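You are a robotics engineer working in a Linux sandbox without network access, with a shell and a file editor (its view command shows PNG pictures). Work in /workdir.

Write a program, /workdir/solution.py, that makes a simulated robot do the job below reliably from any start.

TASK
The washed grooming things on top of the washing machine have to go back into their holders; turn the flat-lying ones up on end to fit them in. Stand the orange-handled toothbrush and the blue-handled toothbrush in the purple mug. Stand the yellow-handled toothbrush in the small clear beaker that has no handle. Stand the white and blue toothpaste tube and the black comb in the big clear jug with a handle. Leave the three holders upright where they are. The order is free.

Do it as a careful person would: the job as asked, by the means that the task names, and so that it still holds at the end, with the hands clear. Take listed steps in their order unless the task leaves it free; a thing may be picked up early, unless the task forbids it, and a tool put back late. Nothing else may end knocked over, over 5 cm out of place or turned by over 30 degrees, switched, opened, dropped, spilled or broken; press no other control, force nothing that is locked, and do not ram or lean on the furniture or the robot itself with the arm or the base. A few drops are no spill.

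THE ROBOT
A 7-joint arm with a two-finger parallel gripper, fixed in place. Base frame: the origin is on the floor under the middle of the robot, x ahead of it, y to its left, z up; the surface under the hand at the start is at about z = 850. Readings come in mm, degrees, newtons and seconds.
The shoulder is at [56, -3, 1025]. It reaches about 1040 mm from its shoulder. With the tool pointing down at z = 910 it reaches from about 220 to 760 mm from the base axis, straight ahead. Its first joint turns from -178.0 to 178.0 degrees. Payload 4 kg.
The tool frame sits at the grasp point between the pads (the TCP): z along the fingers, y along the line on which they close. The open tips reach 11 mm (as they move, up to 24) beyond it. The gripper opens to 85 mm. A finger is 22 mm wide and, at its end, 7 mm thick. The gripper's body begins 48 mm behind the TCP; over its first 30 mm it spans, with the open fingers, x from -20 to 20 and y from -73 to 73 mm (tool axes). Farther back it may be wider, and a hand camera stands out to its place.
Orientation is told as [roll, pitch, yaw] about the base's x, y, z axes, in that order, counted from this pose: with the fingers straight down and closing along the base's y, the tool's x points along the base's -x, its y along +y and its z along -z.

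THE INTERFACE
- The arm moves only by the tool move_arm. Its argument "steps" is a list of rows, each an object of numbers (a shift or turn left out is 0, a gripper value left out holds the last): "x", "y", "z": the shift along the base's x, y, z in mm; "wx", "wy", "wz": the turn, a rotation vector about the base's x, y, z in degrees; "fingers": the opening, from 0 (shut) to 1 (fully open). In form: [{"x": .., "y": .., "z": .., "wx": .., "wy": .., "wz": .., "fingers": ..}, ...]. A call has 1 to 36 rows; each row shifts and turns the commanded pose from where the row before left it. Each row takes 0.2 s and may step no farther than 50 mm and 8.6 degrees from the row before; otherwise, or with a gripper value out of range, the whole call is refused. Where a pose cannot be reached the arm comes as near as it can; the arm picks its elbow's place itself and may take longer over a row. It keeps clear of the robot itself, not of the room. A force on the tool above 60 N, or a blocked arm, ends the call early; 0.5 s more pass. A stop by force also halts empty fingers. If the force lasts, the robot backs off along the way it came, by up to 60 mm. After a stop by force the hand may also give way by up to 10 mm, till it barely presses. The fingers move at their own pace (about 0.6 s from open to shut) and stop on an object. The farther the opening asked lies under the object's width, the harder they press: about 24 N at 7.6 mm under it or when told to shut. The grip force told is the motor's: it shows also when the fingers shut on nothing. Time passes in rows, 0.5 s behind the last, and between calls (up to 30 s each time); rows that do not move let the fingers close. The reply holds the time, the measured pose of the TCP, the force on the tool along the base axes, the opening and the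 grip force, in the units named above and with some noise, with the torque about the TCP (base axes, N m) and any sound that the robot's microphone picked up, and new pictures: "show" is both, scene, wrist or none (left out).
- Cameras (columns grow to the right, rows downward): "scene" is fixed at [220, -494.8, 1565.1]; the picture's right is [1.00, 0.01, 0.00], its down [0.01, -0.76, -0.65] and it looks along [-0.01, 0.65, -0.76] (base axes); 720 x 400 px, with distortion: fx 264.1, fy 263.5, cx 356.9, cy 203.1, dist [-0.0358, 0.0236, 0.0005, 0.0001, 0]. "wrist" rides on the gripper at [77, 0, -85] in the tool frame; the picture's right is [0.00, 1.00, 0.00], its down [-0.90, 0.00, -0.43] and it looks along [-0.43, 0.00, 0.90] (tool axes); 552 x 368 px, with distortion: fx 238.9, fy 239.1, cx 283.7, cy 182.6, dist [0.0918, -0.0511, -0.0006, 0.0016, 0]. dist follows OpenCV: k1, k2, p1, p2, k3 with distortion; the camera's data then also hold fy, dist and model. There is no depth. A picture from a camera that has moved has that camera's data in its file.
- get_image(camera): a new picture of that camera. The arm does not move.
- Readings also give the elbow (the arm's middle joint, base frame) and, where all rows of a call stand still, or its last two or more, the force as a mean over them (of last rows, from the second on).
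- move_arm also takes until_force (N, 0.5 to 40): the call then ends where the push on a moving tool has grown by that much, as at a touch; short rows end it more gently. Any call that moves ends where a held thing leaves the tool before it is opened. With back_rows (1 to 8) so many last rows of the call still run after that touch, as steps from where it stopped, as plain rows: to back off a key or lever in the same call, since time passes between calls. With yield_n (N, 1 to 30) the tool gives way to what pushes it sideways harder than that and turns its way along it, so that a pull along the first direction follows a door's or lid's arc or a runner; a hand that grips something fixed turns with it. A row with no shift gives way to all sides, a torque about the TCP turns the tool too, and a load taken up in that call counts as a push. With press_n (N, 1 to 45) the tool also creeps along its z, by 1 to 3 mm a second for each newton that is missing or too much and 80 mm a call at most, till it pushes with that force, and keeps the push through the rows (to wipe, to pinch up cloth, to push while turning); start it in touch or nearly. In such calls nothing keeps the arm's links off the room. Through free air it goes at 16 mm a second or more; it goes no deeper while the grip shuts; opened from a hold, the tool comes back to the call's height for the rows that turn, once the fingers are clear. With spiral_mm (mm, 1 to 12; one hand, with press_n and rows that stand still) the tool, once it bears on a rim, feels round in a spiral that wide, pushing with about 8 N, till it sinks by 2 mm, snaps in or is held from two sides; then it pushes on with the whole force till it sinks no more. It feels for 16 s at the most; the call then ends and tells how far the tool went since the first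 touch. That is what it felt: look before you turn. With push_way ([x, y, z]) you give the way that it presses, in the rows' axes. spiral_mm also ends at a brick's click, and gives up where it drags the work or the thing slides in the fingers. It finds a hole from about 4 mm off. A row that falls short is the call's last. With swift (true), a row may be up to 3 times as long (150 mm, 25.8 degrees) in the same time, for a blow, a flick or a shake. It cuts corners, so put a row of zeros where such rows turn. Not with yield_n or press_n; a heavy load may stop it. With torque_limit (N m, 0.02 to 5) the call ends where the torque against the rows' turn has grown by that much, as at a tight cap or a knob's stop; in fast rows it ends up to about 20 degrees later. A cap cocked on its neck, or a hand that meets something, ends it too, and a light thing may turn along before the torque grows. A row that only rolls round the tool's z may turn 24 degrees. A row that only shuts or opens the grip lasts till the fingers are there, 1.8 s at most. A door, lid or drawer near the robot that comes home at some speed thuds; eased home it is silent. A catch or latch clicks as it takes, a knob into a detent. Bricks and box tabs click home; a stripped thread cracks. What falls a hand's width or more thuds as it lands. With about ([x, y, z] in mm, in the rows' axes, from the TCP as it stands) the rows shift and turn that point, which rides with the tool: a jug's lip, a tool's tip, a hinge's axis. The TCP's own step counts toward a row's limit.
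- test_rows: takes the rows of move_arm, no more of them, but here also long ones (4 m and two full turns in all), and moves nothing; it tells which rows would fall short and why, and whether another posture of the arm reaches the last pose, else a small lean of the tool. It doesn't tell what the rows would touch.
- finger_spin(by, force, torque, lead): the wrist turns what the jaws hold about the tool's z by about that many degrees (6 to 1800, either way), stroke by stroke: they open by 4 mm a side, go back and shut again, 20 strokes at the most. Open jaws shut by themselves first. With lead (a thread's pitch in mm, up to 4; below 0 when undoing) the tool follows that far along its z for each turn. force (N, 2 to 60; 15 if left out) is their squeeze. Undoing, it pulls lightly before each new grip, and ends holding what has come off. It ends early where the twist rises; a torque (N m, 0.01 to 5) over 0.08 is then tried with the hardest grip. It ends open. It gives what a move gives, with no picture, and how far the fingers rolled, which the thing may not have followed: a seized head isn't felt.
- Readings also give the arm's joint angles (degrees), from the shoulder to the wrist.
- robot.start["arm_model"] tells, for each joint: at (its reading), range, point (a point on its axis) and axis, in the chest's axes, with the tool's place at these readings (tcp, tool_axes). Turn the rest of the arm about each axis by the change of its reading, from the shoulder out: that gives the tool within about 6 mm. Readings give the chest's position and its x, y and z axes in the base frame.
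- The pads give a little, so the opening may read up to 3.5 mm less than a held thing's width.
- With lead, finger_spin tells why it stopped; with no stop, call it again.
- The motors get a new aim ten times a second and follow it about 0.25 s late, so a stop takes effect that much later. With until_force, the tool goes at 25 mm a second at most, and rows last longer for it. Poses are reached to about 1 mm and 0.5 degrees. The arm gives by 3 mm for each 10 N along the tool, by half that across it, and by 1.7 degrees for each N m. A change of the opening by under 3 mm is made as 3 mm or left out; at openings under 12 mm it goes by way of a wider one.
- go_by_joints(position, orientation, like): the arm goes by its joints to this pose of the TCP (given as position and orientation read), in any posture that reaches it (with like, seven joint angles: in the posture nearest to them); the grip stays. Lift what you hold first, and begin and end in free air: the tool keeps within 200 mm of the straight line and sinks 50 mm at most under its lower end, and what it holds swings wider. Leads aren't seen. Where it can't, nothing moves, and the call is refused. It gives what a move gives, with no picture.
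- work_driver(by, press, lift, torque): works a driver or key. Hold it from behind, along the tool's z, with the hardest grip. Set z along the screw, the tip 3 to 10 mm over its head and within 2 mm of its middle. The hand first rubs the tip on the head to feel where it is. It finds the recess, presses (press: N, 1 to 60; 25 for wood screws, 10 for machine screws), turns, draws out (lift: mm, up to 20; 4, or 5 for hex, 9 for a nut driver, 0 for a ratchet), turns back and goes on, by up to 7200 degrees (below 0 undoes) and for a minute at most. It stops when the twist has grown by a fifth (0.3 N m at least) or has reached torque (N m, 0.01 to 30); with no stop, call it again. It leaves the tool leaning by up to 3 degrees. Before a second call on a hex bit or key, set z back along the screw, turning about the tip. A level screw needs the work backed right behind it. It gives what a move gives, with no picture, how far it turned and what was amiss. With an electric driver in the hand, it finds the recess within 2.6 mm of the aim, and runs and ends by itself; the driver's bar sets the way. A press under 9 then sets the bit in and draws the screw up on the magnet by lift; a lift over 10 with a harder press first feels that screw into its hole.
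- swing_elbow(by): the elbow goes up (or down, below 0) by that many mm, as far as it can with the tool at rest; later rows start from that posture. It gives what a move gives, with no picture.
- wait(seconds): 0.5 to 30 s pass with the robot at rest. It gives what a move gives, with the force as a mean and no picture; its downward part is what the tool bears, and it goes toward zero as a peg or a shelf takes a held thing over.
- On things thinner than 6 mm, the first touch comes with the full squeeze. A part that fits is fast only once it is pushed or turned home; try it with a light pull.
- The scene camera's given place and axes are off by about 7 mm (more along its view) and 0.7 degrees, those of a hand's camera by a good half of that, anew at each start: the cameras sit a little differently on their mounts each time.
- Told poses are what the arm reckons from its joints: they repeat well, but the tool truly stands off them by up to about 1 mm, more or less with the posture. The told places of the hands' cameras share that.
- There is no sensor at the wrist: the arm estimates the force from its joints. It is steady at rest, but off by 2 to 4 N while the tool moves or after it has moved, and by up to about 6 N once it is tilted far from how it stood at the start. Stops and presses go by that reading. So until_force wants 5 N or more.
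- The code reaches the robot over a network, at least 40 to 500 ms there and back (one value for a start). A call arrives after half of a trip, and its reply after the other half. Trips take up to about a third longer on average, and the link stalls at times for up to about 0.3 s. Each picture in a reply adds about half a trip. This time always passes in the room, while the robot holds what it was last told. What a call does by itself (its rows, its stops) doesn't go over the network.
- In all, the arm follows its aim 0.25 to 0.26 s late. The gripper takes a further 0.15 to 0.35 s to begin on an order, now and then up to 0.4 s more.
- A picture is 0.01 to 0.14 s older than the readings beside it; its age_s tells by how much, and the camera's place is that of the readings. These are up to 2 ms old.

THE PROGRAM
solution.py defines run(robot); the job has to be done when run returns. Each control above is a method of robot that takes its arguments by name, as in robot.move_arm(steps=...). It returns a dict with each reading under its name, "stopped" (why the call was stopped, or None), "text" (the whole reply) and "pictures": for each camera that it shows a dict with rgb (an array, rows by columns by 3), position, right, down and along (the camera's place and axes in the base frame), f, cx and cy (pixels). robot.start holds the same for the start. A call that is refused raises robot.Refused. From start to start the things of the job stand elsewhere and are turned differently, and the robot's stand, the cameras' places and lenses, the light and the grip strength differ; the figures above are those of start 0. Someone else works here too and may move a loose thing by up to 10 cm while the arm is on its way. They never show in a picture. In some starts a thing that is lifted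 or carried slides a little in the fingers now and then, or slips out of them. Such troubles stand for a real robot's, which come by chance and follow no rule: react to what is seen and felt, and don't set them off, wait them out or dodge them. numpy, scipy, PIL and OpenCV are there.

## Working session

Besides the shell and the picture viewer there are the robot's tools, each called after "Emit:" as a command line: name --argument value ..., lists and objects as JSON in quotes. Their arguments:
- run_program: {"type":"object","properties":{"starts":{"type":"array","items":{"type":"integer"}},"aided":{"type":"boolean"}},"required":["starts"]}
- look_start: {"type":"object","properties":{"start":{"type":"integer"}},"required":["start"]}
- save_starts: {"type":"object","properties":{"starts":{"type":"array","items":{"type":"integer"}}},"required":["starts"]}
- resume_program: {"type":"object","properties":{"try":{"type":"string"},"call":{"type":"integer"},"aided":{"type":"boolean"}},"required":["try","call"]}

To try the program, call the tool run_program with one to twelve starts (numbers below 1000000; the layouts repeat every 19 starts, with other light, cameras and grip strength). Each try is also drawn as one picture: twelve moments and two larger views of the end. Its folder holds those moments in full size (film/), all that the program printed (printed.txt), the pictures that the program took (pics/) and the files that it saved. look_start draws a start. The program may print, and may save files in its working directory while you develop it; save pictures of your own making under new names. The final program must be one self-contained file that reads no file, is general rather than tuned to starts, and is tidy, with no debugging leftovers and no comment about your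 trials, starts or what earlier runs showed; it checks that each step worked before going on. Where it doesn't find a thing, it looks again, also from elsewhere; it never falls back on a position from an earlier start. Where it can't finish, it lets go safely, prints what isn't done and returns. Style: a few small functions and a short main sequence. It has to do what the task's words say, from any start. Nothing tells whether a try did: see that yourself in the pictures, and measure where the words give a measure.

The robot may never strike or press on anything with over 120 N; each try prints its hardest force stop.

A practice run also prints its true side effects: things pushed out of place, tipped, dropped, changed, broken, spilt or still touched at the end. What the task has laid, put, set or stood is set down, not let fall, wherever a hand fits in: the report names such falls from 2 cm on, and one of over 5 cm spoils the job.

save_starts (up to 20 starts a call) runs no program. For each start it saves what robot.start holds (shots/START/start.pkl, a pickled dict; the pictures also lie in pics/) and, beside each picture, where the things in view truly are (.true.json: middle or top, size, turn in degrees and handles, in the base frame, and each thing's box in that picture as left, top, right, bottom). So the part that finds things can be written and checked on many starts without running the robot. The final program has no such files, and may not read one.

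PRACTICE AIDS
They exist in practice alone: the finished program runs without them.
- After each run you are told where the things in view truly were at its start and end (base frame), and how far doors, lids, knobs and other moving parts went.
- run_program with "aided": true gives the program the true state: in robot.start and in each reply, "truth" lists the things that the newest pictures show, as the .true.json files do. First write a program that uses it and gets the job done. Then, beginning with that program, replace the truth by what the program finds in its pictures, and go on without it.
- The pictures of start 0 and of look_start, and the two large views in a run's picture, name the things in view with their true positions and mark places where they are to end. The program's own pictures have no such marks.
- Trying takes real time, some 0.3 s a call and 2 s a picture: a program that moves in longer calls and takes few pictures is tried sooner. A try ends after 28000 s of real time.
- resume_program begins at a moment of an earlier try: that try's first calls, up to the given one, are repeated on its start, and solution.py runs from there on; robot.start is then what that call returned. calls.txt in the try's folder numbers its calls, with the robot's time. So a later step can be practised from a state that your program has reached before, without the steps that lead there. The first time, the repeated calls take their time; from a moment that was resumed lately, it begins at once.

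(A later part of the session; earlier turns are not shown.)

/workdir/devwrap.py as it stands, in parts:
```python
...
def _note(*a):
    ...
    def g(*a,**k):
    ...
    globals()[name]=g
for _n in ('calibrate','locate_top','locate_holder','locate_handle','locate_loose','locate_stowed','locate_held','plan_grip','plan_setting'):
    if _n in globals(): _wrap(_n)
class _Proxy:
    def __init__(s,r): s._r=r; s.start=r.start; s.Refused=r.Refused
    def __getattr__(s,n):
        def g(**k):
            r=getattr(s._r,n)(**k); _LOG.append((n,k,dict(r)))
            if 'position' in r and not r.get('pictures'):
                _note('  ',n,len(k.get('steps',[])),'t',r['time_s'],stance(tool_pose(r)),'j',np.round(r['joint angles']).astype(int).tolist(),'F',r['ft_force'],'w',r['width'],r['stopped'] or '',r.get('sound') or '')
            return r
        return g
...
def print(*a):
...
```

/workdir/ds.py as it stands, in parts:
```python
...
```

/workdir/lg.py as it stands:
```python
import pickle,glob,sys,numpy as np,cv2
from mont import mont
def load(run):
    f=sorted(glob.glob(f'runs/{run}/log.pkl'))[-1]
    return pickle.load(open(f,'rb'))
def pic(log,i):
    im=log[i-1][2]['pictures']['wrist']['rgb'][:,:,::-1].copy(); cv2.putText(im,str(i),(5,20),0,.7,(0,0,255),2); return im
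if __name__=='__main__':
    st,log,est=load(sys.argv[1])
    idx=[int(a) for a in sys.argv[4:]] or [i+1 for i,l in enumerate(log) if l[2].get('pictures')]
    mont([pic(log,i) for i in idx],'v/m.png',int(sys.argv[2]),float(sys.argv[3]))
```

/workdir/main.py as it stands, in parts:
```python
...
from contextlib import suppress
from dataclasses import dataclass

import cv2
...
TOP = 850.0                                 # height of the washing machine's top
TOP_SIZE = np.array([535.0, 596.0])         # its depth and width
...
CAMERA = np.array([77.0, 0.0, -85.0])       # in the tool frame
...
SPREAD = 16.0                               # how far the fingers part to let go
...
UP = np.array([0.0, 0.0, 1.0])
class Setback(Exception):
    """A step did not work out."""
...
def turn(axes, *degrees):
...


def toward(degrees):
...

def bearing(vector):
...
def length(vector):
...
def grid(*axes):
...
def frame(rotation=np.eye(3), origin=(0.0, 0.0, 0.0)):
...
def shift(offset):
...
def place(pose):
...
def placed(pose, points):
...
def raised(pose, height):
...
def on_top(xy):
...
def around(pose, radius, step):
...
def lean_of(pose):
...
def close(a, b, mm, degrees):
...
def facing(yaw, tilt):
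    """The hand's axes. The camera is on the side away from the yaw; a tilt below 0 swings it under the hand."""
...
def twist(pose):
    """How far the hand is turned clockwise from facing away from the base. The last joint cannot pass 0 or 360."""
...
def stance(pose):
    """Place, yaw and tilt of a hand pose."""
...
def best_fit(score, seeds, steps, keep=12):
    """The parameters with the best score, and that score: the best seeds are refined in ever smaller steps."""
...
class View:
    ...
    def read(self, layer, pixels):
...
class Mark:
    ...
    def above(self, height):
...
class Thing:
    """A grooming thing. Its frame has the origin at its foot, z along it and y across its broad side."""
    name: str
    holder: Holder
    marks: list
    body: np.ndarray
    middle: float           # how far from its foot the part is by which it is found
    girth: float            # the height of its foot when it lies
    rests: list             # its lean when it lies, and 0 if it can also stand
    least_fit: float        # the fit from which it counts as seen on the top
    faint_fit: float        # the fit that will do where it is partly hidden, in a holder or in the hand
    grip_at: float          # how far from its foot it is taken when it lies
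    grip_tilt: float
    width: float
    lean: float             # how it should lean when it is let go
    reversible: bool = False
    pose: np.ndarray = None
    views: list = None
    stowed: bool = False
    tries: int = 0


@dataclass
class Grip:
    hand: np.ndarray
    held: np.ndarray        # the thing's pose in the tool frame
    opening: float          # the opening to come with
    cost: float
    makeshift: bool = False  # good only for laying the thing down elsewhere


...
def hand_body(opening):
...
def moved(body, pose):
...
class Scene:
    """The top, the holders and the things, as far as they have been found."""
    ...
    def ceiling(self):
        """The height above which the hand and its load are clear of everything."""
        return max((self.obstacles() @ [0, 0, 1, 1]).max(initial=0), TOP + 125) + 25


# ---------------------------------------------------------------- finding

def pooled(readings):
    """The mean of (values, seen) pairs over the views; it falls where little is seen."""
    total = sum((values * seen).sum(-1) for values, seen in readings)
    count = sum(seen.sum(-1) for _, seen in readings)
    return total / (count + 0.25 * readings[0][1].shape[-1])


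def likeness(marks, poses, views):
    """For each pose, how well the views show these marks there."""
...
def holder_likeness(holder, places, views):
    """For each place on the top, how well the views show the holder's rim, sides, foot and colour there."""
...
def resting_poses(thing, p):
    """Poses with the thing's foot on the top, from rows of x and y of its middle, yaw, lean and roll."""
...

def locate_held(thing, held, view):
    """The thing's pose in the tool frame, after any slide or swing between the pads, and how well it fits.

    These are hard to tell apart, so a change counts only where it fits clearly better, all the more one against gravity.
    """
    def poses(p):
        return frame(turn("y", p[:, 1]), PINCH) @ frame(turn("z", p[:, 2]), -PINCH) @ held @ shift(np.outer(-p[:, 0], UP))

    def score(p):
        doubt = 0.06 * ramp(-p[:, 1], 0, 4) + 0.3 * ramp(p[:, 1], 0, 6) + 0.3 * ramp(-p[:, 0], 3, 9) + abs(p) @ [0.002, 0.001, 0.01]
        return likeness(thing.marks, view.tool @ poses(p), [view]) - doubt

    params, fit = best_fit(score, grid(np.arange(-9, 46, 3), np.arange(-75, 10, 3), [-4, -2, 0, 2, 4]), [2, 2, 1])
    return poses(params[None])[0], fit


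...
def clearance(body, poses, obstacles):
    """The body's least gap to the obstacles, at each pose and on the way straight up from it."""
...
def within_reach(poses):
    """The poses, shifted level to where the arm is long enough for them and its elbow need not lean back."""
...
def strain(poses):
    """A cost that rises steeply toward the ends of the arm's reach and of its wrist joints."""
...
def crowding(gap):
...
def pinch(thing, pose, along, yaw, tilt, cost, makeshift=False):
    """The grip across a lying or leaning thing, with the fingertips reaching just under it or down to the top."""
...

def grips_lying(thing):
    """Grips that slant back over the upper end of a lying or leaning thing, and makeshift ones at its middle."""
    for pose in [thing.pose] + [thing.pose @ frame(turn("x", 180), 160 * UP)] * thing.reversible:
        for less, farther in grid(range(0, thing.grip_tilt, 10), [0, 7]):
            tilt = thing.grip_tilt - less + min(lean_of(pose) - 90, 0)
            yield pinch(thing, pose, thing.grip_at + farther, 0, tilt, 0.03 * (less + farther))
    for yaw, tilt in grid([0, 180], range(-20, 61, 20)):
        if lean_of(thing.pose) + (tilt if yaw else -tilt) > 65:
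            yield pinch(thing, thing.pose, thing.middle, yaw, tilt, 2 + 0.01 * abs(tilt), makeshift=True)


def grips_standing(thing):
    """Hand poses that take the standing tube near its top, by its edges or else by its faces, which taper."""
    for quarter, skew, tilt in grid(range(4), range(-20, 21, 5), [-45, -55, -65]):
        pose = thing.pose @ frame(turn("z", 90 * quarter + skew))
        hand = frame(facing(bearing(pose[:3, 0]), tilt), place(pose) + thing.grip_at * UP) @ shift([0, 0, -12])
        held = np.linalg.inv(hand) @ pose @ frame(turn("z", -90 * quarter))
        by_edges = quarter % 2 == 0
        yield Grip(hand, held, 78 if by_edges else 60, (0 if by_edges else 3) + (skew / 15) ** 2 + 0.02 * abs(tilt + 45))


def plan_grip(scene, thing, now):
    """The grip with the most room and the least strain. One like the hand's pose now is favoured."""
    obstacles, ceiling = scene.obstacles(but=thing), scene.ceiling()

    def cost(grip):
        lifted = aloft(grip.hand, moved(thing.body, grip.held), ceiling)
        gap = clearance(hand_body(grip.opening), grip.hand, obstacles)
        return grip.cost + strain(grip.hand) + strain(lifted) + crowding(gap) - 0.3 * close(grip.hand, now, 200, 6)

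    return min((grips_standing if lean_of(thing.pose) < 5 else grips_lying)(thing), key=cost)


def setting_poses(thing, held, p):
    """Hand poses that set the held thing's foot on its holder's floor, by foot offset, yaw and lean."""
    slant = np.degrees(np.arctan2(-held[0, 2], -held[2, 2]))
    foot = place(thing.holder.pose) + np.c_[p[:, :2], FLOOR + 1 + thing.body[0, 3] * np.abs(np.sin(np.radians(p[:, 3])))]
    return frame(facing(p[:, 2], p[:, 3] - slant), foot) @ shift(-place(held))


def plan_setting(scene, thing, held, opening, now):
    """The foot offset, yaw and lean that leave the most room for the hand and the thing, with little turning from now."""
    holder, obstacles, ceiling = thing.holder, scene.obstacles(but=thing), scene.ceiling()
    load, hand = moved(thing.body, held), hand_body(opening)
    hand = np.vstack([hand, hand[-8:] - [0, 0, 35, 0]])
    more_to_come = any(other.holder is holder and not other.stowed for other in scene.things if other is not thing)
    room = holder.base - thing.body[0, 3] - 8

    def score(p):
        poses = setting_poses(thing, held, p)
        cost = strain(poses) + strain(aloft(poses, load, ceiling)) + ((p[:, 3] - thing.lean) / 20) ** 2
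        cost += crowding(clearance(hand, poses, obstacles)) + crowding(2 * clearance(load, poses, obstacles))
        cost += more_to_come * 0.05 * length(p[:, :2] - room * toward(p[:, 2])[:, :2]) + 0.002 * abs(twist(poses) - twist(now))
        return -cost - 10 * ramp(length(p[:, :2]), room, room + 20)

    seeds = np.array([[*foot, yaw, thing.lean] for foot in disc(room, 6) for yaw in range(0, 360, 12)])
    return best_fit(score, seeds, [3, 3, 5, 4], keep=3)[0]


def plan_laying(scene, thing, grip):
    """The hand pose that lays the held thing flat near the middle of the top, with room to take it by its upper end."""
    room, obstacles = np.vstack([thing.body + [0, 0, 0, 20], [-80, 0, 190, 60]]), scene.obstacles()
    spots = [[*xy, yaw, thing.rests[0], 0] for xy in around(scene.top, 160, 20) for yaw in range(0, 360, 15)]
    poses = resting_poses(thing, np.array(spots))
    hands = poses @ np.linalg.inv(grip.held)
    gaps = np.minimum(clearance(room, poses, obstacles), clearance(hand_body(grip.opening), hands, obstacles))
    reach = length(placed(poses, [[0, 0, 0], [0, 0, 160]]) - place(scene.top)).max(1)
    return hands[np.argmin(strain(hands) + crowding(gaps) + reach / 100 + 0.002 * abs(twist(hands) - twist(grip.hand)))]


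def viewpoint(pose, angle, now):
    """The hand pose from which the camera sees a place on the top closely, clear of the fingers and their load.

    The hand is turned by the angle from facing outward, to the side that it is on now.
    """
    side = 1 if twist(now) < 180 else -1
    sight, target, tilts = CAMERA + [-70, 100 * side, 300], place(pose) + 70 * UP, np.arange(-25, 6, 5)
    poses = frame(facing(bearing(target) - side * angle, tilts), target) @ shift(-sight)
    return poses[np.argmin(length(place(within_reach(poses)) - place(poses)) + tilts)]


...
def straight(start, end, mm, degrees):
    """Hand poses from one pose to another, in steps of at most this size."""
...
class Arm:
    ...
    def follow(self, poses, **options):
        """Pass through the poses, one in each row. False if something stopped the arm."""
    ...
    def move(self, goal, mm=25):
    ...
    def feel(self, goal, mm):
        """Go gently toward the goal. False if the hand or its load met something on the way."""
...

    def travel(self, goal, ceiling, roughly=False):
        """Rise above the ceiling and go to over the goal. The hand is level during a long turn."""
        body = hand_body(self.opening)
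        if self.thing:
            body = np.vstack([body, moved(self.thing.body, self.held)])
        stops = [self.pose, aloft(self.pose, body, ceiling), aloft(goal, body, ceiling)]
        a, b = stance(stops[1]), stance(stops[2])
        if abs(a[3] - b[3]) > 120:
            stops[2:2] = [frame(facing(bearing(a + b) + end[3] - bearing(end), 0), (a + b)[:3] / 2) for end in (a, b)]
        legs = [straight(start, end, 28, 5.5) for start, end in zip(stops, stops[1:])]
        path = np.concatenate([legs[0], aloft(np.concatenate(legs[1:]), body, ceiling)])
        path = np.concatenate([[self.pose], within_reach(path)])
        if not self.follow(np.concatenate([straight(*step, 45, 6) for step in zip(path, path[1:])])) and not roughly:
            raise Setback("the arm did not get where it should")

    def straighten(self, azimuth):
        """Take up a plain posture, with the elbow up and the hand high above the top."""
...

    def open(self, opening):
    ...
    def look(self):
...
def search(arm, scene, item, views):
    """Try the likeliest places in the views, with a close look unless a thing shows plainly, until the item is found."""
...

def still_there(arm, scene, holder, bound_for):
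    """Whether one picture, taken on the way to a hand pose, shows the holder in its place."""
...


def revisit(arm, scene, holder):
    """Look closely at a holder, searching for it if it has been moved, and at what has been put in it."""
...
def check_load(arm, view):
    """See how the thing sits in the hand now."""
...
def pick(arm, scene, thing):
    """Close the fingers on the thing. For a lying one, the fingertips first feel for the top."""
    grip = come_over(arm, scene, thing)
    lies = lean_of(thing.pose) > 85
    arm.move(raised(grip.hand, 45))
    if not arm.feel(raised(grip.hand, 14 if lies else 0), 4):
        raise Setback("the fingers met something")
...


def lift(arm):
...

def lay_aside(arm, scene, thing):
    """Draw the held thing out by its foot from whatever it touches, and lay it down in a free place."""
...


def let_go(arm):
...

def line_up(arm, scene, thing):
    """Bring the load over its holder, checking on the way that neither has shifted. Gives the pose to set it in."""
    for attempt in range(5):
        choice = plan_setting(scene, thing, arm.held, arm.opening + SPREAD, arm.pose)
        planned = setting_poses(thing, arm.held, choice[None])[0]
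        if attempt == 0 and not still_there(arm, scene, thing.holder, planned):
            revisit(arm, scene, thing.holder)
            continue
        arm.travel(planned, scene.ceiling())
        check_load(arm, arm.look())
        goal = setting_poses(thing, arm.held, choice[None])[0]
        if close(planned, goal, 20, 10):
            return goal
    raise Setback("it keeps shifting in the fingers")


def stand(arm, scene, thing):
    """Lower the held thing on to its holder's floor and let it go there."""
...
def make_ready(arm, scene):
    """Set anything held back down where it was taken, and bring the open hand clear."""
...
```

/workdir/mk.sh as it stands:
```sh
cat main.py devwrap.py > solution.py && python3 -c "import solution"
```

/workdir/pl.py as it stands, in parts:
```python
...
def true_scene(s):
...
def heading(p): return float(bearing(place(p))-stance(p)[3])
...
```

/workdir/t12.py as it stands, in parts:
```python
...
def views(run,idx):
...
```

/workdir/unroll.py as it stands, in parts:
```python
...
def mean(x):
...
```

```bash
cd /workdir && cat > p5.py <<'E'
import re
s=open('main_v4.py').read()
def rep(a,b,n=1):
    global s
    assert s.count(a)==n,(s.count(a),a)
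    s=s.replace(a,b)
def fn(name,new):
    global s
    m=re.search(r'^def '+name+r'\(.*?(?=^\n\n(?:def |class |@|# -))',s,re.S|re.M); assert m,name
    s=s[:m.start()]+new.strip('\n')+'\n'+s[m.end():] if new else s[:m.start()]+s[m.end()+2:]

rep("from dataclasses import dataclass\n","from dataclasses import dataclass\n")
rep("    tries: int = 0\n","    tries: int = 0\n    grasps: tuple = ()      # where the hand has gone for it before\n")
rep("    makeshift: bool = False  # good only for laying the thing down elsewhere","    makeshift: bool = False  # good only for setting the thing down in a better way")
rep('''        return max((self.obstacles() @ [0, 0, 1, 1]).max(initial=0), TOP + 125) + 25
''','''        return max((self.obstacles() @ [0, 0, 1, 1]).max(initial=0), TOP + 125) + 25

    def low_ceiling(self, load):
        """The height above which only the obstacles are in the way, with room left for small unknown things."""
        lost = [item for item in self.holders + self.things if item.pose is None and item is not load]
        return self.ceiling() if lost else TOP + 50

    def hazard(self, points):
        """How bad it would be to lose a load over these points: worst near the edges of the top and near the holders."""
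        gaps = [(TOP_SIZE / 2 - abs(((points - place(self.top)) @ self.top[:3, :3])[..., :2])).min(-1)]
        gaps += [length((points - place(holder.pose))[..., :2]) - holder.rim for holder in self.holders if holder.pose is not None]
        return np.exp(-np.array(gaps) / 70).sum(0)
''')
fn('aloft','''
def aloft(poses, body, ceiling, obstacles=()):
    """The poses, raised as far as it takes to have the body above the ceiling and above a cone over each obstacle."""
    x, y, z = np.moveaxis(placed(poses, body[:, :3]), -1, 0)
    for ox, oy, oz, radius in obstacles:
        ceiling = np.maximum(ceiling, oz + radius + 25 - 2 * np.maximum(np.hypot(x - ox, y - oy) - radius - 30, 0))
    return raised(poses, np.maximum((ceiling + body[:, 3] - z).max(-1), 0))
''')
fn('grips_lying','''
def grips_slanting(thing, pose):
    """Grips that slant back over the upper end of a lying or leaning thing, so that it can be turned up on end."""
    for pose in [pose] + [pose @ frame(turn("x", 180), 160 * UP)] * thing.reversible:
        for less, farther in grid(range(0, thing.grip_tilt, 10), [0, 7]):
            tilt = thing.grip_tilt - less + min(lean_of(pose) - 90, 0)
            yield pinch(thing, pose, thing.grip_at + farther, 0, tilt, 0.03 * (less + farther))


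def grips_makeshift(thing, pose):
    """Grips anywhere on a lying or leaning thing. The best are near its middle and slant back over its upper end."""
    for along, yaw, tilt in grid([12, 35, 60, 80, 100, 120], [0, 180], range(-15, 61, 15)):
        slant = 90 - lean_of(pose) + (-tilt if yaw else tilt)
        if slant < 100 - lean_of(pose) / 2 and (yaw == 0 or abs(tilt) < 30 or slant < 0):
            cost = 2 + 0.015 * abs(along - 80) + 0.01 * abs(slant - 40) + (yaw > 0 or slant < 20 or along < 70)
            yield pinch(thing, pose, along, yaw, tilt, cost, makeshift=True)
''')
fn('grips_standing','''
def grips_standing(thing, pose):
    """Grips near the top of the standing tube, by its edges or else by its faces, which taper."""
    for quarter, skew, tilt in grid(range(4), range(-20, 21, 5), [-45, -55, -65]):
        turned = pose @ frame(turn("z", 90 * quarter + skew))
        hand = frame(facing(bearing(turned[:3, 0]), tilt), place(pose) + thing.grip_at * UP) @ shift([0, 0, -12])
        held = np.linalg.inv(hand) @ turned @ frame(turn("z", -90 * quarter))
        by_edges = quarter % 2 == 0
        yield Grip(hand, held, 78 if by_edges else 60, (0 if by_edges else 3) + (skew / 15) ** 2 + 0.02 * abs(tilt + 45))


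def grips(thing, pose):
    """All ways to take the thing. A lying tube is too thin at its upper end, and has to be stood on its cap first."""
    if lean_of(pose) < 5:
        return list(grips_standing(thing, pose))
    return list(grips_makeshift(thing, pose)) + ([] if 0 in thing.rests else list(grips_slanting(thing, pose)))
''')
fn('plan_grip','''
def plan_grip(scene, thing, now):
    """The grip with the most room and the least strain. One like the hand's pose now is favoured, and one not tried yet."""
    obstacles, ceiling = scene.obstacles(but=thing), scene.ceiling()
    low, tall = obstacles[obstacles[:, 2] <= TOP + 30], obstacles[obstacles[:, 2] > TOP + 30]

    def cost(grip):
        lifted = aloft(grip.hand, moved(thing.body, grip.held), ceiling)
        low_gap, tall_gap = (clearance(hand_body(grip.opening), grip.hand, part) for part in (low, tall))
        repeats = sum(np.exp(-length(place(grip.hand) - spot) / 15) for spot in thing.grasps)
        return (grip.cost + repeats + strain(grip.hand) + strain(lifted) + crowding(min(low_gap, tall_gap))
                + 100 * (tall_gap < 2) - 0.3 * close(grip.hand, now, 200, 6))

    best = min(grips(thing, thing.pose), key=cost)
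    if cost(best) > 30:
        raise Setback("there is no room for the hand at it")
    return best
''')
fn('plan_laying','''
def plan_aside(scene, thing, grip):
    """The pose on the top, well away from edges and holders, in which to leave the held thing for a better grip."""
    obstacles = scene.obstacles()

    def best(lean):
        poses = resting_poses(thing, np.array([[*xy, yaw, lean, 0] for xy in around(scene.top, 200, 20) for yaw in range(0, 360, 15)]))
        again = min(grips(thing, poses[0]), key=lambda option: option.cost)
        cost = again.cost + crowding(clearance(thing.body + [0, 0, 0, 15], poses, obstacles))
        cost += 2 * scene.hazard(placed(poses, [[0, 0, 0], [0, 0, 160]])).mean(1)
        for hold in (grip, again):
            hands = poses @ np.linalg.inv(hold.held)
            cost += strain(hands) + crowding(clearance(hand_body(hold.opening), hands, obstacles))
            cost += crowding(placed(hands, [CAMERA])[:, 0, 2] - TOP - 55) + 0.002 * abs(twist(hands) - twist(grip.hand))
        return poses[cost.argmin()], cost.min()

    return min(map(best, thing.rests), key=lambda option: option[1])[0]
''')
fn('viewpoint','''
def sighting(pose, angle, tilt, side):
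    """Hand poses from which the camera sees a place on the top closely, to one side of the fingers and their load."""
    target, sight = place(pose) + 70 * UP, CAMERA + [-70, 0, 300] + np.multiply.outer(side, [0, 100, 0])
    return frame(facing(bearing(target) + angle, tilt), target) @ shift(-sight)


def viewpoint(pose, angle, now):
    """A sighting from above. The hand is turned by the angle from facing outward, to the side that it is on now."""
    side, tilts = 1 if twist(now) < 180 else -1, np.arange(-25, 6, 5)
    poses = sighting(pose, -side * angle, tilts, side)
    return poses[np.argmin(length(place(within_reach(poses)) - place(poses)) + tilts)]


def plan_halt(scene, thing, held, now, goal):
    """The low sighting of the holder at which to halt between two hand poses, for the shortest and least hazardous way."""
    def duration(a, b):
        change = stance(a) - stance(b)
        return np.maximum(length(change[:, :3]) / 28, length(change[:, 3:]) / 5.5)

    poses = sighting(thing.holder.pose, *grid(range(-150, 151, 10), [-35, -45, -55], [-1, 1]).T)
    lifted = aloft(poses, np.vstack([hand_body(thing.width), moved(thing.body, held)]), TOP + 50, scene.obstacles())
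    way = np.linspace(place(now @ held), place(poses @ held), 8)
    cost = duration(now, poses) * scene.hazard(way).mean(0) + 10 * scene.hazard(way[-1]) + duration(poses, goal)
    return lifted[np.argmin(cost + 10 * strain(lifted) + place(lifted)[:, 2] / 10 - place(poses)[:, 2] / 20)]
''')
a=s.index('    def travel('); b=s.index('    def straighten(')
s=s[:a]+'''    def travel(self, goal, ceiling, obstacles=(), roughly=False):
        """Rise above the ceiling and go to over the goal, passing over any obstacles. The hand is level during a long turn."""
        body = hand_body(self.opening)
        if self.thing:
            body = np.vstack([body, moved(self.thing.body, self.held)])
        stops = [aloft(pose, body, ceiling) for pose in (self.pose, goal)]
        a, b = map(stance, stops)
        if abs(a[3] - b[3]) > 120:
            stops[1:1] = [frame(facing(bearing(a + b) + end[3] - bearing(end), 0), (a + b)[:3] / 2) for end in (a, b)]
        path = np.concatenate([straight(*leg, 28, 5.5) for leg in zip(stops, stops[1:])])
        for _ in range(2):
            path = aloft(within_reach(path), body, ceiling, obstacles)
        rise = within_reach(straight(self.pose, aloft(self.pose, body, ceiling, obstacles), 28, 5.5))
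        path = np.concatenate([[self.pose], rise, path])
        if not self.follow(np.concatenate([straight(*step, 45, 6) for step in zip(path, path[1:])])) and not roughly:
            raise Setback("the arm did not get where it should")

'''+s[b:]
fn('still_there','''
def still_there(holder, view):
    return holder_likeness(holder, on_top(around(holder.pose, 4, 2)), [view]).max() > 0.85 * holder.least_fit
''')
rep('''    lies = lean_of(thing.pose) > 85
''','''    lies = lean_of(thing.pose) > 85
    thing.grasps += (place(grip.hand),)
''')
fn('lay_aside','''
def carry(arm, scene, goal):
    """Take the load to over the goal, no higher than need be, so that little harm is done if it slips."""
    arm.travel(goal, scene.low_ceiling(arm.thing), scene.obstacles())


def set_aside(arm, scene, thing):
    """Draw the held thing out by its foot from whatever it touches, and set it down in a free place."""
    pose = plan_aside(scene, thing, arm.grip)
    goal, back = pose @ np.linalg.inv(arm.held), -30 * toward(bearing((arm.pose @ arm.held)[:3, 2]))
    arm.feel(shift(back * (lean_of(arm.pose @ arm.held) < 85) + 15 * UP) @ arm.pose, 5)
    carry(arm, scene, goal)
    arm.feel(raised(goal, -4), 4)
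    thing.pose, thing.grasps = pose, ()
    let_go(arm)
''')
fn('line_up','''
def line_up(arm, scene, thing):
    """Bring the load to beside its holder and check that neither has shifted. Gives the hand pose to set it in."""
    def goal():
        return plan_setting(scene, thing, arm.held, arm.opening + SPREAD, arm.pose)

    for _ in range(3):
        carry(arm, scene, plan_halt(scene, thing, arm.held, arm.pose, goal()))
        view = arm.look()
        check_load(arm, view)
        if not still_there(thing.holder, view):
            revisit(arm, scene, thing.holder)
            check_load(arm, arm.look())
        return goal()
''')
open('main.py','w').write(s)
E
python3 p5.py && python3 -c "import main" && grep -n "def line_up" -A60 main.py | head -80
```

```text
1017:def line_up(arm, scene, thing):
1018-    """Bring the load to beside its holder and check that neither has shifted. Gives the hand pose to set it in."""
1019-    def goal():
1020-        return plan_setting(scene, thing, arm.held, arm.opening + SPREAD, arm.pose)
1021-
1022-    for _ in range(3):
1023-        carry(arm, scene, plan_halt(scene, thing, arm.held, arm.pose, goal()))
1024-        view = arm.look()
1025-        check_load(arm, view)
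1026-        if not still_there(thing.holder, view):
1027-            revisit(arm, scene, thing.holder)
1028-            check_load(arm, arm.look())
1029-        return goal()
1030-
1031-
1032-def stand(arm, scene, thing):
1033-    """Lower the held thing on to its holder's floor and let it go there."""
1034-    for _ in range(3):
1035-        goal = line_up(arm, scene, thing)
1036-        arm.move(within_reach(raised(goal, scene.ceiling() - TOP)))
1037-        if arm.feel(raised(goal, thing.holder.height + 8), 5):
1038-            arm.feel(goal, 5)
1039-        if place(arm.pose)[2] - place(goal)[2] < 30:
1040-            thing.pose, thing.stowed = arm.pose @ arm.held, True
1041-            let_go(arm)
1042-            return
1043-        revisit(arm, scene, thing.holder)
1044-        check_load(arm, arm.look())
1045-    raise Setback("it does not go in")
1046-
1047-
1048-def make_ready(arm, scene):
1049-    """Set anything held back down where it was taken, and bring the open hand clear."""
1050-    if arm.thing:
1051-        if not close(arm.pose, arm.grip.hand, 50, 5):
1052-            arm.travel(arm.grip.hand, scene.ceiling())
1053-        arm.feel(arm.grip.hand, 4)
1054-        let_go(arm)
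1055-    arm.travel(arm.pose, scene.ceiling() + 60, roughly=True)
1056-    arm.open(OPEN)
1057-    arm.straighten(float(bearing(place(scene.top))))
1058-
1059-
1060-def put_away(arm, scene, thing):
1061-    pick(arm, scene, thing)
1062-    if arm.grip.makeshift:
1063-        lay_aside(arm, scene, thing)
1064-        raise Setback("it had to be laid aside for a better grip")
1065-    lift(arm)
1066-    stand(arm, scene, thing)
1067-    make_ready(arm, scene)
1068-    revisit(arm, scene, thing.holder)
1069-    if not thing.stowed:
1070-        raise Setback(f"it is not to be seen in the {thing.holder.name}")
1071-
1072-
1073-def work(arm, scene):
1074-    """See how things stand and put away what is left. True if there was nothing more to try."""
1075-    make_ready(arm, scene)
1076-    if not scene.found():
1077-        find_top(arm, scene)
```

```bash
cd /workdir && cat >> p5.py <<'E'
fn('grips_makeshift','''
def grips_makeshift(thing, pose):
    """Grips anywhere on a lying or leaning thing. The best are near its middle and slant back over its upper end."""
    for along, yaw, tilt in grid([12, 35, 60, 85, 105, 120], [0, 180], range(-15, 61, 15)):
        angle = lean_of(pose) + (tilt if yaw else -tilt)
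        if angle > (65 if yaw else 45):
            cost = 2 + 0.01 * abs(along - 90) + 0.02 * abs(angle - 50) + 0.5 * (yaw > 0)
            yield pinch(thing, pose, along, yaw, tilt, cost, makeshift=True)
''')
rep("- TOP - 55)","- TOP - 40)")
rep('''    """The foot offset, yaw and lean that leave the most room for the hand and the thing, with little turning from now."""''',
    '''    """The hand pose in the holder that leaves the most room for the hand and the thing, with little turning from now."""''')
rep("    return best_fit(score, seeds, [3, 3, 5, 4], keep=3)[0]\n","    return setting_poses(thing, held, best_fit(score, seeds, [3, 3, 5, 4], keep=3)[0][None])[0]\n")
fn('line_up','''
def line_up(arm, scene, thing):
    """Bring the load to beside its holder and check that neither has shifted. Gives the hand pose to set it in."""
    def goal():
        return plan_setting(scene, thing, arm.held, arm.opening + SPREAD, arm.pose)

    carry(arm, scene, plan_halt(scene, thing, arm.held, arm.pose, goal()))
    view = arm.look()
    if not still_there(thing.holder, view):
        revisit(arm, scene, thing.holder)
        view = arm.look()
    check_load(arm, view)
    return goal()
''')
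rep("        arm.move(within_reach(raised(goal, scene.ceiling() - TOP)))\n","        carry(arm, scene, goal)\n")
rep("            arm.travel(arm.grip.hand, scene.ceiling())\n","            carry(arm, scene, arm.grip.hand)\n")
fn('put_away','''
def take_up(arm, scene, thing):
    """Get the thing into the hand with a grip that will do for its holder, setting it down in between if need be."""
    for _ in range(4):
        pick(arm, scene, thing)
        if not arm.grip.makeshift:
            return lift(arm)
        set_aside(arm, scene, thing)
    raise Setback("no good grip can be had on it")


def put_away(arm, scene, thing):
    take_up(arm, scene, thing)
    stand(arm, scene, thing)
    make_ready(arm, scene)
    revisit(arm, scene, thing.holder)
    if not thing.stowed:
        raise Setback(f"it is not to be seen in the {thing.holder.name}")
''')
open('main.py','w').write(s)
E
python3 p5.py && cat > t16.py <<'E'
from pl import *
import time
for s in range(19):
    sc=true_scene(s); out=[]; inv=np.linalg.inv(sc.top)
    loc=lambda p: placed(inv,[p])[0][:2].round().astype(int).tolist()
    for th in sc.things[:int(sys.argv[1])]:
        t=time.time(); g=plan_grip(sc,th,np.eye(4)); st=place(th.pose); th.pose=None; t1=time.time()
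        op=(th.width if g.opening!=60 else 12)+SPREAD; now=raised(g.hand,40)
        p=plan_setting(sc,th,g.held,op,now); t2=time.time(); h=plan_halt(sc,th,g.held,now,p); t3=time.time()
        p=plan_setting(sc,th,g.held,op,h)
        f=place(h@g.held)
        th.pose,th.stowed=p@g.held,True
        out.append(f"{th.name[:4]} h{heading(g.hand):.0f} -> {loc(f)} z{f[2]-TOP:.0f} h{heading(h):.0f} t{stance(h)[4]:.0f} hz{sc.hazard(f):.2f} s{strain(h):.1f} -> h{heading(p):.0f}"+(f" [{t1-t:.1f} {t2-t1:.1f} {t3-t2:.1f}]" if s<2 else ''))
    print(s,' | '.join(out),flush=True)
E
python3 t16.py 2
```

```text
0 toot h289 -> [-136, -204] z64 h302 t-55 hz0.45 s-0.2 -> h313 [0.5 0.6 0.1] | comb h110 -> [-133, -202] z55 h302 t-55 hz0.45 s-0.2 -> h310 [0.3 1.1 0.1]
1 toot h23 -> [-29, -109] z62 h57 t-55 hz0.27 s-0.2 -> h45 [0.4 0.5 0.1] | comb h178 -> [-28, -110] z55 h57 t-55 hz0.27 s-0.2 -> h47 [0.3 1.0 0.1]
2 toot h323 -> [-13, -195] z64 h317 t-55 hz0.46 s-0.3 -> h325 | comb h254 -> [-9, -194] z55 h317 t-55 hz0.46 s-0.3 -> h324
3 toot h343 -> [-102, -191] z64 h302 t-55 hz0.43 s-0.2 -> h321 | comb h264 -> [-99, -189] z55 h302 t-55 hz0.43 s-0.2 -> h319
4 toot h340 -> [-68, -72] z64 h316 t-55 hz0.25 s-0.2 -> h318 | comb h72 -> [-67, -100] z55 h303 t-55 hz0.25 s-0.2 -> h316
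5 toot h64 -> [128, 121] z64 h66 t-55 hz0.38 s-0.2 -> h48 | comb h111 -> [117, 141] z68 h66 t-55 hz0.35 s-0.2 -> h46
6 toot h33 -> [60, -161] z64 h56 t-55 hz0.37 s-0.2 -> h39 | comb h70 -> [61, -164] z55 h56 t-55 hz0.38 s-0.2 -> h40
7 toot h274 -> [-92, -166] z64 h302 t-55 hz0.44 s-0.2 -> h321 | comb h101 -> [-130, -190] z60 h302 t-55 hz0.38 s-0.2 -> h321
8 toot h320 -> [-48, -109] z64 h302 t-55 hz0.33 s-0.2 -> h313 | comb h77 -> [-41, -136] z55 h289 t-55 hz0.35 s-0.2 -> h311
9 toot h311 -> [-43, -141] z64 h302 t-55 hz0.30 s-0.2 -> h315 | comb h194 -> [-76, -171] z60 h302 t-55 hz0.27 s-0.2 -> h315
10 toot h303 -> [-97, -160] z64 h302 t-55 hz0.36 s-0.2 -> h320 | comb h60 -> [-135, -185] z60 h302 t-55 hz0.33 s-0.2 -> h322
11 toot h303 -> [-38, -172] z64 h317 t-55 hz0.43 s-0.3 -> h323 | comb h12 -> [-80, -189] z60 h317 t-55 hz0.38 s-0.3 -> h318
12 toot h43 -> [103, 76] z64 h55 t-55 hz0.30 s-0.2 -> h45 | comb h162 -> [119, 57] z55 h55 t-55 hz0.36 s-0.2 -> h45
13 toot h45 -> [131, 66] z62 h56 t-55 hz0.56 s-0.2 -> h45 | comb h274 -> [1, -120] z113 h27 t-35 hz0.86 s-0.2 -> h46
14 toot h314 -> [-124, -169] z64 h302 t-55 hz0.35 s-0.2 -> h309 | comb h50 -> [-164, -189] z60 h302 t-55 hz0.34 s-0.2 -> h311
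15 toot h320 -> [-37, -158] z64 h316 t-55 hz0.37 s-0.2 -> h321 | comb h280 -> [-38, -185] z55 h303 t-55 hz0.43 s-0.2 -> h319
16 toot h287 -> [-3, -153] z64 h316 t-55 hz0.34 s-0.2 -> h321 | comb h239 -> [1, -152] z55 h316 t-55 hz0.35 s-0.2 -> h320
17 toot h280 -> [-131, -184] z62 h302 t-55 hz0.34 s-0.2 -> h326 | comb h278 -> [-107, -173] z55 h302 t-55 hz0.36 s-0.2 -> h325
18 toot h14 -> [4, -102] z64 h43 t-55 hz0.52 s-0.3 -> h39 | comb h69 -> [-1, -134] z55 h30 t-55 hz0.47 s-0.3 -> h40
```

```bash
cd /workdir && cat > t17.py <<'E'
from pl import *
import time,collections
rng=np.random.default_rng(int(sys.argv[2]) if sys.argv[2:] else 0); C=collections.Counter(); t0=time.time()
for n in range(int(sys.argv[1])):
    s=int(rng.integers(19)); sc=true_scene(s); th=sc.things[0]; inv=np.linalg.inv(sc.top)
    loc=lambda p: placed(inv,[p])[0][:2].round().astype(int).tolist()
    while 1:
        xy=placed(sc.top,[[rng.uniform(-250,250),rng.uniform(-280,280),0]])[0]
        P=resting_poses(th,np.array([[xy[0],xy[1],rng.uniform(0,360),95,0]]))[0]
        g=clearance(th.body,P,sc.obstacles(but=th))
        if g>-1 and (abs(placed(inv@P,[[0,0,20],[0,0,110]])[:,:2])<TOP_SIZE/2).all(): break
    th.pose=P; seq=[]
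    try:
        for k in range(4):
            gr=plan_grip(sc,th,np.eye(4))
            if not gr.makeshift: break
            th.pose=None; th.pose=plan_aside(sc,th,gr); seq.append('S' if lean_of(th.pose)<5 else 'L')
            if n<8: print(s,'grip',stance(gr.hand)[3:],round(gr.cost,2),'->',loc(place(th.pose)),seq[-1],'gap',round(float(clearance(th.body,th.pose,sc.obstacles(but=th)))))
    except Setback: seq.append('X'); print('  none',s,loc(place(P)),loc(placed(P,[160*UP])[0]),'gap',round(float(g)),'R',length(placed(P,[[0,0,0],[0,0,160]])[:,:2]))
    C[''.join(seq)]+=1
print(C,time.time()-t0)
E
python3 t17.py 120
```

```text
Still running in the background as job /tmp/bash_jobs.1000/083189419c61 (pid 6361).
```

```bash
cat /tmp/bash_jobs.1000/083189419c61/stdout /tmp/bash_jobs.1000/083189419c61/stderr
```

```text
16 grip [-142.   45.] 2.05 -> [-59, 23] S gap 43
12 grip [-72.  45.] 4.45 -> [88, 135] S gap 43
9 grip [-222.   45.] 2.3 -> [-36, 82] S gap 43
8 grip [-113.   45.] 2.05 -> [-195, -45] S gap 40
18 grip [-24.  30.] 2.35 -> [-82, 121] S gap 43
12 grip [-244.   45.] 2.05 -> [88, 135] S gap 43
13 grip [-274.  -15.] 3.98 -> [-79, 86] L gap 43
13 grip [-225.   45.] 2.05 -> [-82, 121] S gap 43
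11 grip [-73.  45.] 2.05 -> [-43, 167] S gap 43
  none 18 [245, 252] [206, 97] gap 43 R [873. 815.]
  none 2 [221, -174] [224, -333] gap 3 R [799. 856.]
  none 12 [195, 182] [248, 31] gap 43 R [814. 851.]
  none 4 [247, -5] [223, -163] gap 17 R [858. 862.]
  none 4 [99, -205] [-2, -82] gap 3 R [757. 624.]
  none 10 [248, -306] [239, -147] gap 43 R [867. 810.]
  none 14 [199, -40] [179, -198] gap 22 R [764. 785.]
Counter({'S': 67, 'LS': 46, 'X': 7}) 1071.802845954895
```

```bash
cd /workdir && cat >> p5.py <<'E'
rep("around(scene.top, 200, 20) for yaw in range(0, 360, 15)","around(scene.top, 200, 25) for yaw in range(0, 360, 20)")
open('main.py','w').write(s)
E
python3 p5.py && python3 - <<'E'
s=open('devwrap.py').read()
s=s.replace("'plan_setting'):","'plan_setting','plan_aside','plan_halt'):")
s=s.replace("class _Proxy:","""_st=still_there
def still_there(holder,view):
    _note('still',holder.name,'%.2f'%holder_likeness(holder, on_top(around(holder.pose, 4, 2)), [view]).max()); return _st(holder,view)
class _Proxy:""")
open('devwrap.py','w').write(s)
E
sh mk.sh
```

```text
(no output)
```

Emit:
run_program --starts '[16,20,13]' --aided true

```text
start 16: the program ran to its end; ended at 487 s after 205 calls; force stops 0; side effects: none; picture: runs/022_start16/film.png
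truly, at the start (base frame, mm): toothbrush middle [418.0, 106.0, 856.0], turned 68.0 degrees; purple tooth mug middle [573.0, 501.0, 894.0], turned -130.0 degrees; toothbrush middle [487.0, 164.0, 856.0], turned 68.0 degrees; mint paste tube middle [195.0, 549.0, 929.0], turned -127.0 degrees; measuring jug middle [622.0, 348.0, 913.0], turned 1.0 degrees; comb middle [480.0, 278.0, 852.0], turned 157.0 degrees; toothbrush middle [286.0, 295.0, 856.0], turned 68.0 degrees; rinsing beaker middle [94.0, 459.0, 893.0], turned 58.0 degrees; mouthwash bottle cap middle [566.0, -99.0, 1051.0], turned -45.0 degrees; washing machine programme dial middle [186.0, 201.0, 760.0], turned to 0.0 degrees (shut 0.0, open 300.0); hair wax jar lid middle [438.0, 580.0, 883.0], turned -45.0 degrees
truly, at the end (base frame, mm): toothbrush middle [594.0, 486.0, 940.0], turned -3.0 degrees; purple tooth mug middle [573.0, 501.0, 894.0], turned -130.0 degrees; toothbrush middle [598.0, 500.0, 937.0], turned -4.0 degrees; mint paste tube middle [643.0, 358.0, 933.0], turned 163.0 degrees; measuring jug middle [622.0, 348.0, 913.0], turned 1.0 degrees; comb middle [639.0, 342.0, 933.0], turned 72.0 degrees; toothbrush middle [73.0, 472.0, 939.0], turned 148.0 degrees; rinsing beaker middle [94.0, 459.0, 893.0], turned 58.0 degrees; hair wax jar lid middle [438.0, 580.0, 883.0], turned -45.0 degrees
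truly, parts that move: washing machine programme dial turns from 0 (shut) to 300 (open) degrees: 0 at the start, 0 to 0 on the way, 0 at the end; washing machine soap drawer slides from 0 (shut) to 160 (open) mm: 0 at the start, 0 to 0 on the way, 0 at the end; washer tap lever turns from 0 (shut) to 90 (open) degrees: 90 at the start, 90 to 90 on the way, 90 at the end; ultrasonic cleaner lid turns from 0 (shut) to 100 (open) degrees: -0 at the start, -0 to -0 on the way, -0 at the end; hand soap bottle pump slides from 0 (shut) to 13 (open) mm: -0 at the start, -0 to -0 on the way, -0 at the end; washing machine power button slides from 0 (shut) to 3 (open) mm: -0 at the start, -0 to -0 on the way, -0 at the end; washing machine start button slides from 0 (shut) to 3 (open) mm: -0 at the start, -0 to -0 on the way, -0 at the end; tumble dryer water tank slides from 0 (shut) to 200 (open) mm: 0 at the start, 0 to 0 on the way, 0 at the end

start 20: the program ran to its end; ended at 452 s after 204 calls; force stops 0; side effects: none; picture: runs/022_start20/film.png
truly, at the start (base frame, mm): toothbrush middle [489.0, 106.0, 856.0], turned 68.0 degrees; purple tooth mug middle [580.0, 502.0, 894.0], turned -138.0 degrees; toothbrush middle [558.0, 164.0, 856.0], turned 68.0 degrees; mint paste tube middle [477.0, 692.0, 929.0], turned 123.0 degrees; measuring jug middle [692.0, 275.0, 913.0], turned 27.0 degrees; comb middle [368.0, 476.0, 852.0], turned 54.0 degrees; toothbrush middle [356.0, 295.0, 856.0], turned 68.0 degrees; rinsing beaker middle [265.0, 494.0, 893.0], turned -139.0 degrees; mouthwash bottle cap middle [636.0, -99.0, 1051.0], turned -45.0 degrees; mouthwash bottle middle [636.0, -99.0, 974.0], turned -45.0 degrees; cold cream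 jar lid middle [721.0, -28.0, 939.0], turned -35.0 degrees; cold cream jar middle [721.0, -28.0, 916.0], turned -35.0 degrees
truly, at the end (base frame, mm): toothbrush middle [605.0, 489.0, 942.0], turned -9.0 degrees; purple tooth mug middle [580.0, 502.0, 894.0], turned -138.0 degrees; toothbrush middle [605.0, 499.0, 937.0], turned -10.0 degrees; mint paste tube middle [719.0, 282.0, 933.0], turned 87.0 degrees; measuring jug middle [692.0, 275.0, 913.0], turned 27.0 degrees; comb middle [703.0, 284.0, 933.0], turned 174.0 degrees; toothbrush middle [290.0, 499.0, 939.0], turned 23.0 degrees; rinsing beaker middle [265.0, 494.0, 893.0], turned -139.0 degrees
truly, parts that move: washing machine soap drawer slides from 0 (shut) to 160 (open) mm: 0 at the start, 0 to 0 on the way, 0 at the end; washing machine programme dial turns from 0 (shut) to 300 (open) degrees: 0 at the start, 0 to 0 on the way, 0 at the end; washer tap lever turns from 0 (shut) to 90 (open) degrees: 90 at the start, 90 to 90 on the way, 90 at the end; ultrasonic cleaner lid turns from 0 (shut) to 100 (open) degrees: -0 at the start, -0 to -0 on the way, -0 at the end; hand soap bottle pump slides from 0 (shut) to 13 (open) mm: -0 at the start, -0 to -0 on the way, -0 at the end

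start 13: the program ran to its end; ended at 433 s after 200 calls; force stops 0; side effects: none; picture: runs/022_start13/film.png
truly, at the start (base frame, mm): toothbrush middle [418.0, 106.0, 856.0], turned 68.0 degrees; purple tooth mug middle [476.0, 357.0, 894.0], turned 141.0 degrees; toothbrush middle [487.0, 164.0, 856.0], turned 68.0 degrees; mint paste tube middle [424.0, 673.0, 929.0], turned 98.0 degrees; measuring jug middle [624.0, 374.0, 913.0], turned 134.0 degrees; comb middle [395.0, 333.0, 852.0], turned -46.0 degrees; toothbrush middle [286.0, 295.0, 856.0], turned 68.0 degrees; rinsing beaker middle [287.0, 601.0, 893.0], turned 21.0 degrees; hair wax jar lid middle [438.0, 580.0, 883.0], turned -45.0 degrees
truly, at the end (base frame, mm): toothbrush middle [494.0, 336.0, 939.0], turned -42.0 degrees; purple tooth mug middle [476.0, 356.0, 894.0], turned 141.0 degrees; toothbrush middle [501.0, 349.0, 937.0], turned -21.0 degrees; mint paste tube middle [615.0, 389.0, 933.0], turned 78.0 degrees; measuring jug middle [624.0, 374.0, 913.0], turned 134.0 degrees; comb middle [600.0, 391.0, 933.0], turned 169.0 degrees; toothbrush middle [311.0, 611.0, 939.0], turned 38.0 degrees; rinsing beaker middle [287.0, 601.0, 893.0], turned 21.0 degrees; hair wax jar lid middle [438.0, 580.0, 883.0], turned -45.0 degrees
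truly, parts that move: washing machine soap drawer slides from 0 (shut) to 160 (open) mm: 0 at the start, 0 to 0 on the way, 0 at the end; washer tap lever turns from 0 (shut) to 90 (open) degrees: 90 at the start, 90 to 90 on the way, 90 at the end; washing machine programme dial turns from 0 (shut) to 300 (open) degrees: 0 at the start, 0 to 0 on the way, 0 at the end; hand soap bottle pump slides from 0 (shut) to 13 (open) mm: -0 at the start, -0 to -0 on the way, -0 at the end; basin tap lever turns from 0 (shut) to 28 (open) degrees: -0 at the start, -0 to -0 on the way, -0 at the end; ultrasonic cleaner lid turns from 0 (shut) to 100 (open) degrees: -0 at the start, -0 to -0 on the way, -0 at the end; washing machine power button slides from 0 (shut) to 3 (open) mm: -0 at the start, -0 to -0 on the way, -0 at the end; washing machine start button slides from 0 (shut) to 3 (open) mm: -0 at the start, -0 to -0 on the way, -0 at the end
```

```bash
cd /workdir && python3 sl.py 022_start16 022_start20 022_start13; for r in 16 20 13; do grep -h -E "still|locate_held" runs/022_start$r/dbg.txt | sed -E 's/<.*>//; s/\([0-9.]+s\)//; s/\[[0-9]+ [0-9]+s\]//; s/locate_held//; s/toothbrush//' | tr '\n' ';' | tr -s ' '; echo; done; python3 tr.py 022_start16 38 56 | cut -c1-150
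```

```text
022_start16 mint paste tube w40 20s; comb w33 24s; toothbrush w6 19s; toothbrush w6 19s; toothbrush w6 23s
022_start20 mint paste tube w40 19s; comb w33 23s; toothbrush w6 18s; toothbrush w6 20s [133 +7.5s d[2, -1, 2] w6.0]; toothbrush w6 19s
022_start13 mint paste tube w40 17s; comb w33 31s; toothbrush w6 18s; toothbrush w6 19s; toothbrush w6 19s
 toothpaste tube 0.70 ; still jug 0.35; toothpaste tube 0.68 ; comb 0.65 ; still jug 0.30; comb 0.60 ; blue 0.78 ; still mug 1.07; blue 0.78 ; orange 0.73 ; still mug 1.02; orange 0.81 ; yellow 0.67 ; still beaker 0.43; yellow 0.47 ;
 toothpaste tube 0.69 ; still jug 0.46; toothpaste tube 0.63 ; comb 0.63 ; still jug 0.41; comb 0.47 ; blue 0.81 ; still mug 1.08; blue 0.79 ; orange 0.72 ; still mug 1.06; orange 0.76 ; yellow 0.66 ; still beaker 0.35; yellow 0.52 ;
 toothpaste tube 0.65 ; still jug 0.39; toothpaste tube 0.61 ; comb 0.50 ; still jug 0.60; comb 0.52 ; blue 0.77 ; still mug 1.05; blue 0.78 ; orange 0.76 ; still mug 1.07; orange 0.80 ; yellow 0.67 ; still beaker 0.66; yellow 0.60 ;
38 mv 25 t 98.6 [ 141. 513.7 1082.1 -127. -0.1] F [0.7, 0.5, 0.3] w 85.2 
39 mv 25 t 104.2 [ 200.5 543.9 1045.9 -217.4 -44.9] F [-2.5, -0.3, 0.6] w 85.2 
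40 mv 1 t 105.4 [ 201.4 543.9 1045.5 -217.5 -44.8] F [-1.8, -0.4, 0.6] w 78.4 
41 mv 1 t 106.2 [ 200.3 543.4 1038.7 -217.5 -45.2] F [-0.6, 0.9, -0.4] w 78.4 
42 loose tube <[194.5 551. 850. ] z-az 0 lean 0 x-az -36> 0.75 
42 plan_grip tube hand [ 201.3 545.9 988.5 -216.4 -45. ] held [ 91.9 0. 103.9] open 78 
43 mv 1 t 109.1 [ 201.3 545.8 1033.5 -216.1 -45.1] F [-0.9, 1.2, -0.5] w 78.4 
44 mv 12 t 112.1 [ 201.4 546.3 987.7 -216.5 -45. ] F [-0.9, 1.3, 0.1] w 78.0 
45 mv 1 t 113.8 [ 201.4 546. 988.3 -216.4 -44.9] F [-1.0, 1.2, 0.7] w 40.4 
46 mv 5 t 116.0 [ 201.6 546.2 1028.2 -216.4 -45.2] F [-1.7, 2.0, -1.4] w 40.0 
46     TRUE tube [195, 550, 969] y-128 t1
47 held tube <[ 88.5 0.4 107.9] z-az -180 lean 137 x-az 0> 0.70 
47 plan_setting tube <[640.5 343.3 994.5] z-az 68 lean 133 x-az -112> 
47 plan_halt tube <[ 486.4 224.8 1049.1] z-az 68 lean 125 x-az -112> 
48 mv 17 t 121.9 [ 486.5 224.1 1049.4 -291.9 -54.6] F [-1.0, 2.1, -1.0] w 40.0 
48     TRUE tube [492, 241, 992] y157 t9
49 still jug 0.35
49 held tube <[ 89.4 1.9 102.2] z-az -179 lean 135 x-az 1> 0.68 
49 plan_setting tube <[641. 342. 990.8] z-az 74 lean 131 x-az -106> 
50 mv 9 t 125.9 [ 641.7 342.7 1131. -286.3 -49.5] F [0.5, 1.6, -1.3] w 40.0 
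50     TRUE tube [644, 354, 1072] y163 t4
51 mv 2 t 126.9 [ 640. 340.9 1123.5 -286.4 -49.6] F [-0.7, 1.1, 0.3] w 40.0 
51     TRUE tube [642, 353, 1065] y163 t5
52 mv 27 t 133.0 [ 639.9 340.8 992.6 -286.4 -49.5] F [0.1, 1.7, 2.5] w 40.0 
52     TRUE tube [643, 352, 934] y163 t4
53 mv 1 t 134.2 [ 640.1 341.4 991.2 -286.4 -49.3] F [-0.6, 2.5, 0.7] w 56.0 
53     TRUE tube [643, 357, 933] y163 t1
54 mv 3 t 135.4 [ 632.6 315.3 1013.7 -286.4 -49.4] F [0.2, 2.9, -0.9] w 56.0 
54     TRUE tube [643, 359, 933] y163 t1
55 mv 5 t 137.0 [ 632.6 316.2 1122.4 -286.4 -49.3] F [0.0, 2.0, -0.2] w 56.0 
56 mv 1 t 138.4 [ 632.6 316.1 1122.3 -286.4 -49.3] F [0.0, 2.0, -0.1] w 84.8 
```

```bash
cd /workdir && cat > t18.py <<'E'
from t12 import *
import sys,re
for run in sys.argv[1:]:
    st,log,est=lg.load(run); sc=Scene(np.eye(4)); H={h.name:h for h in sc.holders}
    for l in open(f'runs/{run}/dbg.txt'):
        m=re.match(r'\[(\d+) \d+s\] still (\w+) (.*)',l)
        if not m or m[2]=='mug': continue
        i=int(m[1]); h=H[m[2]]; h.pose=[r[0] for j,n,w,r in est if n=='locate_holder' and w==[h.name] and j<=i][-1]
        v=views(run,[i])[0]; out=[]
        for d in (10,15,20,30,50,75,100):
            vals=[holder_likeness(h,on_top(around(shift(d*toward(float(a)))@h.pose,4,2)),v).max() for a in range(0,360,20)]
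            out.append(f'{d}:{max(vals):.2f}/{np.mean(np.array(vals)>0.85*h.least_fit):.2f}')
        print(run[4:],h.name,m[3],*out)
E
python3 t18.py 022_start16 022_start20 022_start13; for r in 015_start16 016_start16 019_start16 020_start16 015_start20 016_start20 019_start20 020_start20; do python3 sl.py $r | cut -c1-150; done
```

```text
start16 jug 0.35 10:0.31/0.39 15:0.22/0.11 20:0.18/0.00 30:0.22/0.06 50:0.21/0.00 75:0.23/0.06 100:0.17/0.00
start16 jug 0.30 10:0.22/0.06 15:0.14/0.00 20:0.17/0.00 30:0.18/0.00 50:0.16/0.00 75:0.18/0.00 100:0.13/0.00
start16 beaker 0.43 10:0.59/0.44 15:0.21/0.11 20:0.21/0.06 30:0.18/0.00 50:0.14/0.00 75:0.26/0.06 100:0.22/0.06
start20 jug 0.46 10:0.32/0.39 15:0.19/0.00 20:0.17/0.00 30:0.24/0.06 50:0.13/0.00 75:0.19/0.00 100:0.20/0.00
start20 jug 0.41 10:0.30/0.39 15:0.18/0.00 20:0.11/0.00 30:0.26/0.11 50:0.18/0.00 75:0.18/0.00 100:0.20/0.00
start20 beaker 0.35 10:0.31/0.39 15:0.17/0.00 20:0.17/0.00 30:0.11/0.00 50:0.23/0.06 75:0.21/0.06 100:0.15/0.00
start13 jug 0.39 10:0.45/0.61 15:0.34/0.28 20:0.27/0.17 30:0.27/0.17 50:0.19/0.00 75:0.20/0.00 100:0.23/0.06
start13 jug 0.60 10:0.30/0.06 15:0.25/0.11 20:0.25/0.28 30:0.23/0.06 50:0.16/0.00 75:0.26/0.06 100:0.24/0.06
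start13 beaker 0.66 10:0.41/0.89 15:0.27/0.17 20:0.18/0.00 30:0.21/0.06 50:0.21/0.06 75:0.23/0.06 100:0.19/0.00
015_start16 mint paste tube w40 7s LOST@44; toothbrush w6 20s; toothbrush w6 22s; toothbrush w6 26s; mint paste tube w39 3s [379 +1.7s d[-25, -10, 31]
016_start16 
019_start16 mint paste tube w7 1s; mint paste tube w5 1s; mint paste tube w4 1s; mint paste tube w2 1s; mint paste tube w3 32s LOST@32
020_start16 mint paste tube w13 5s LOST@8
015_start20 mint paste tube w40 8s [49 +7.2s d[17, 0, 197] w8.7] LOST@50; comb w33 22s [108 +8.3s d[-2, 0, 4] w32.7]; toothbrush w6 22s; toothbrush w6
016_start20 
019_start20 
020_start20 
```

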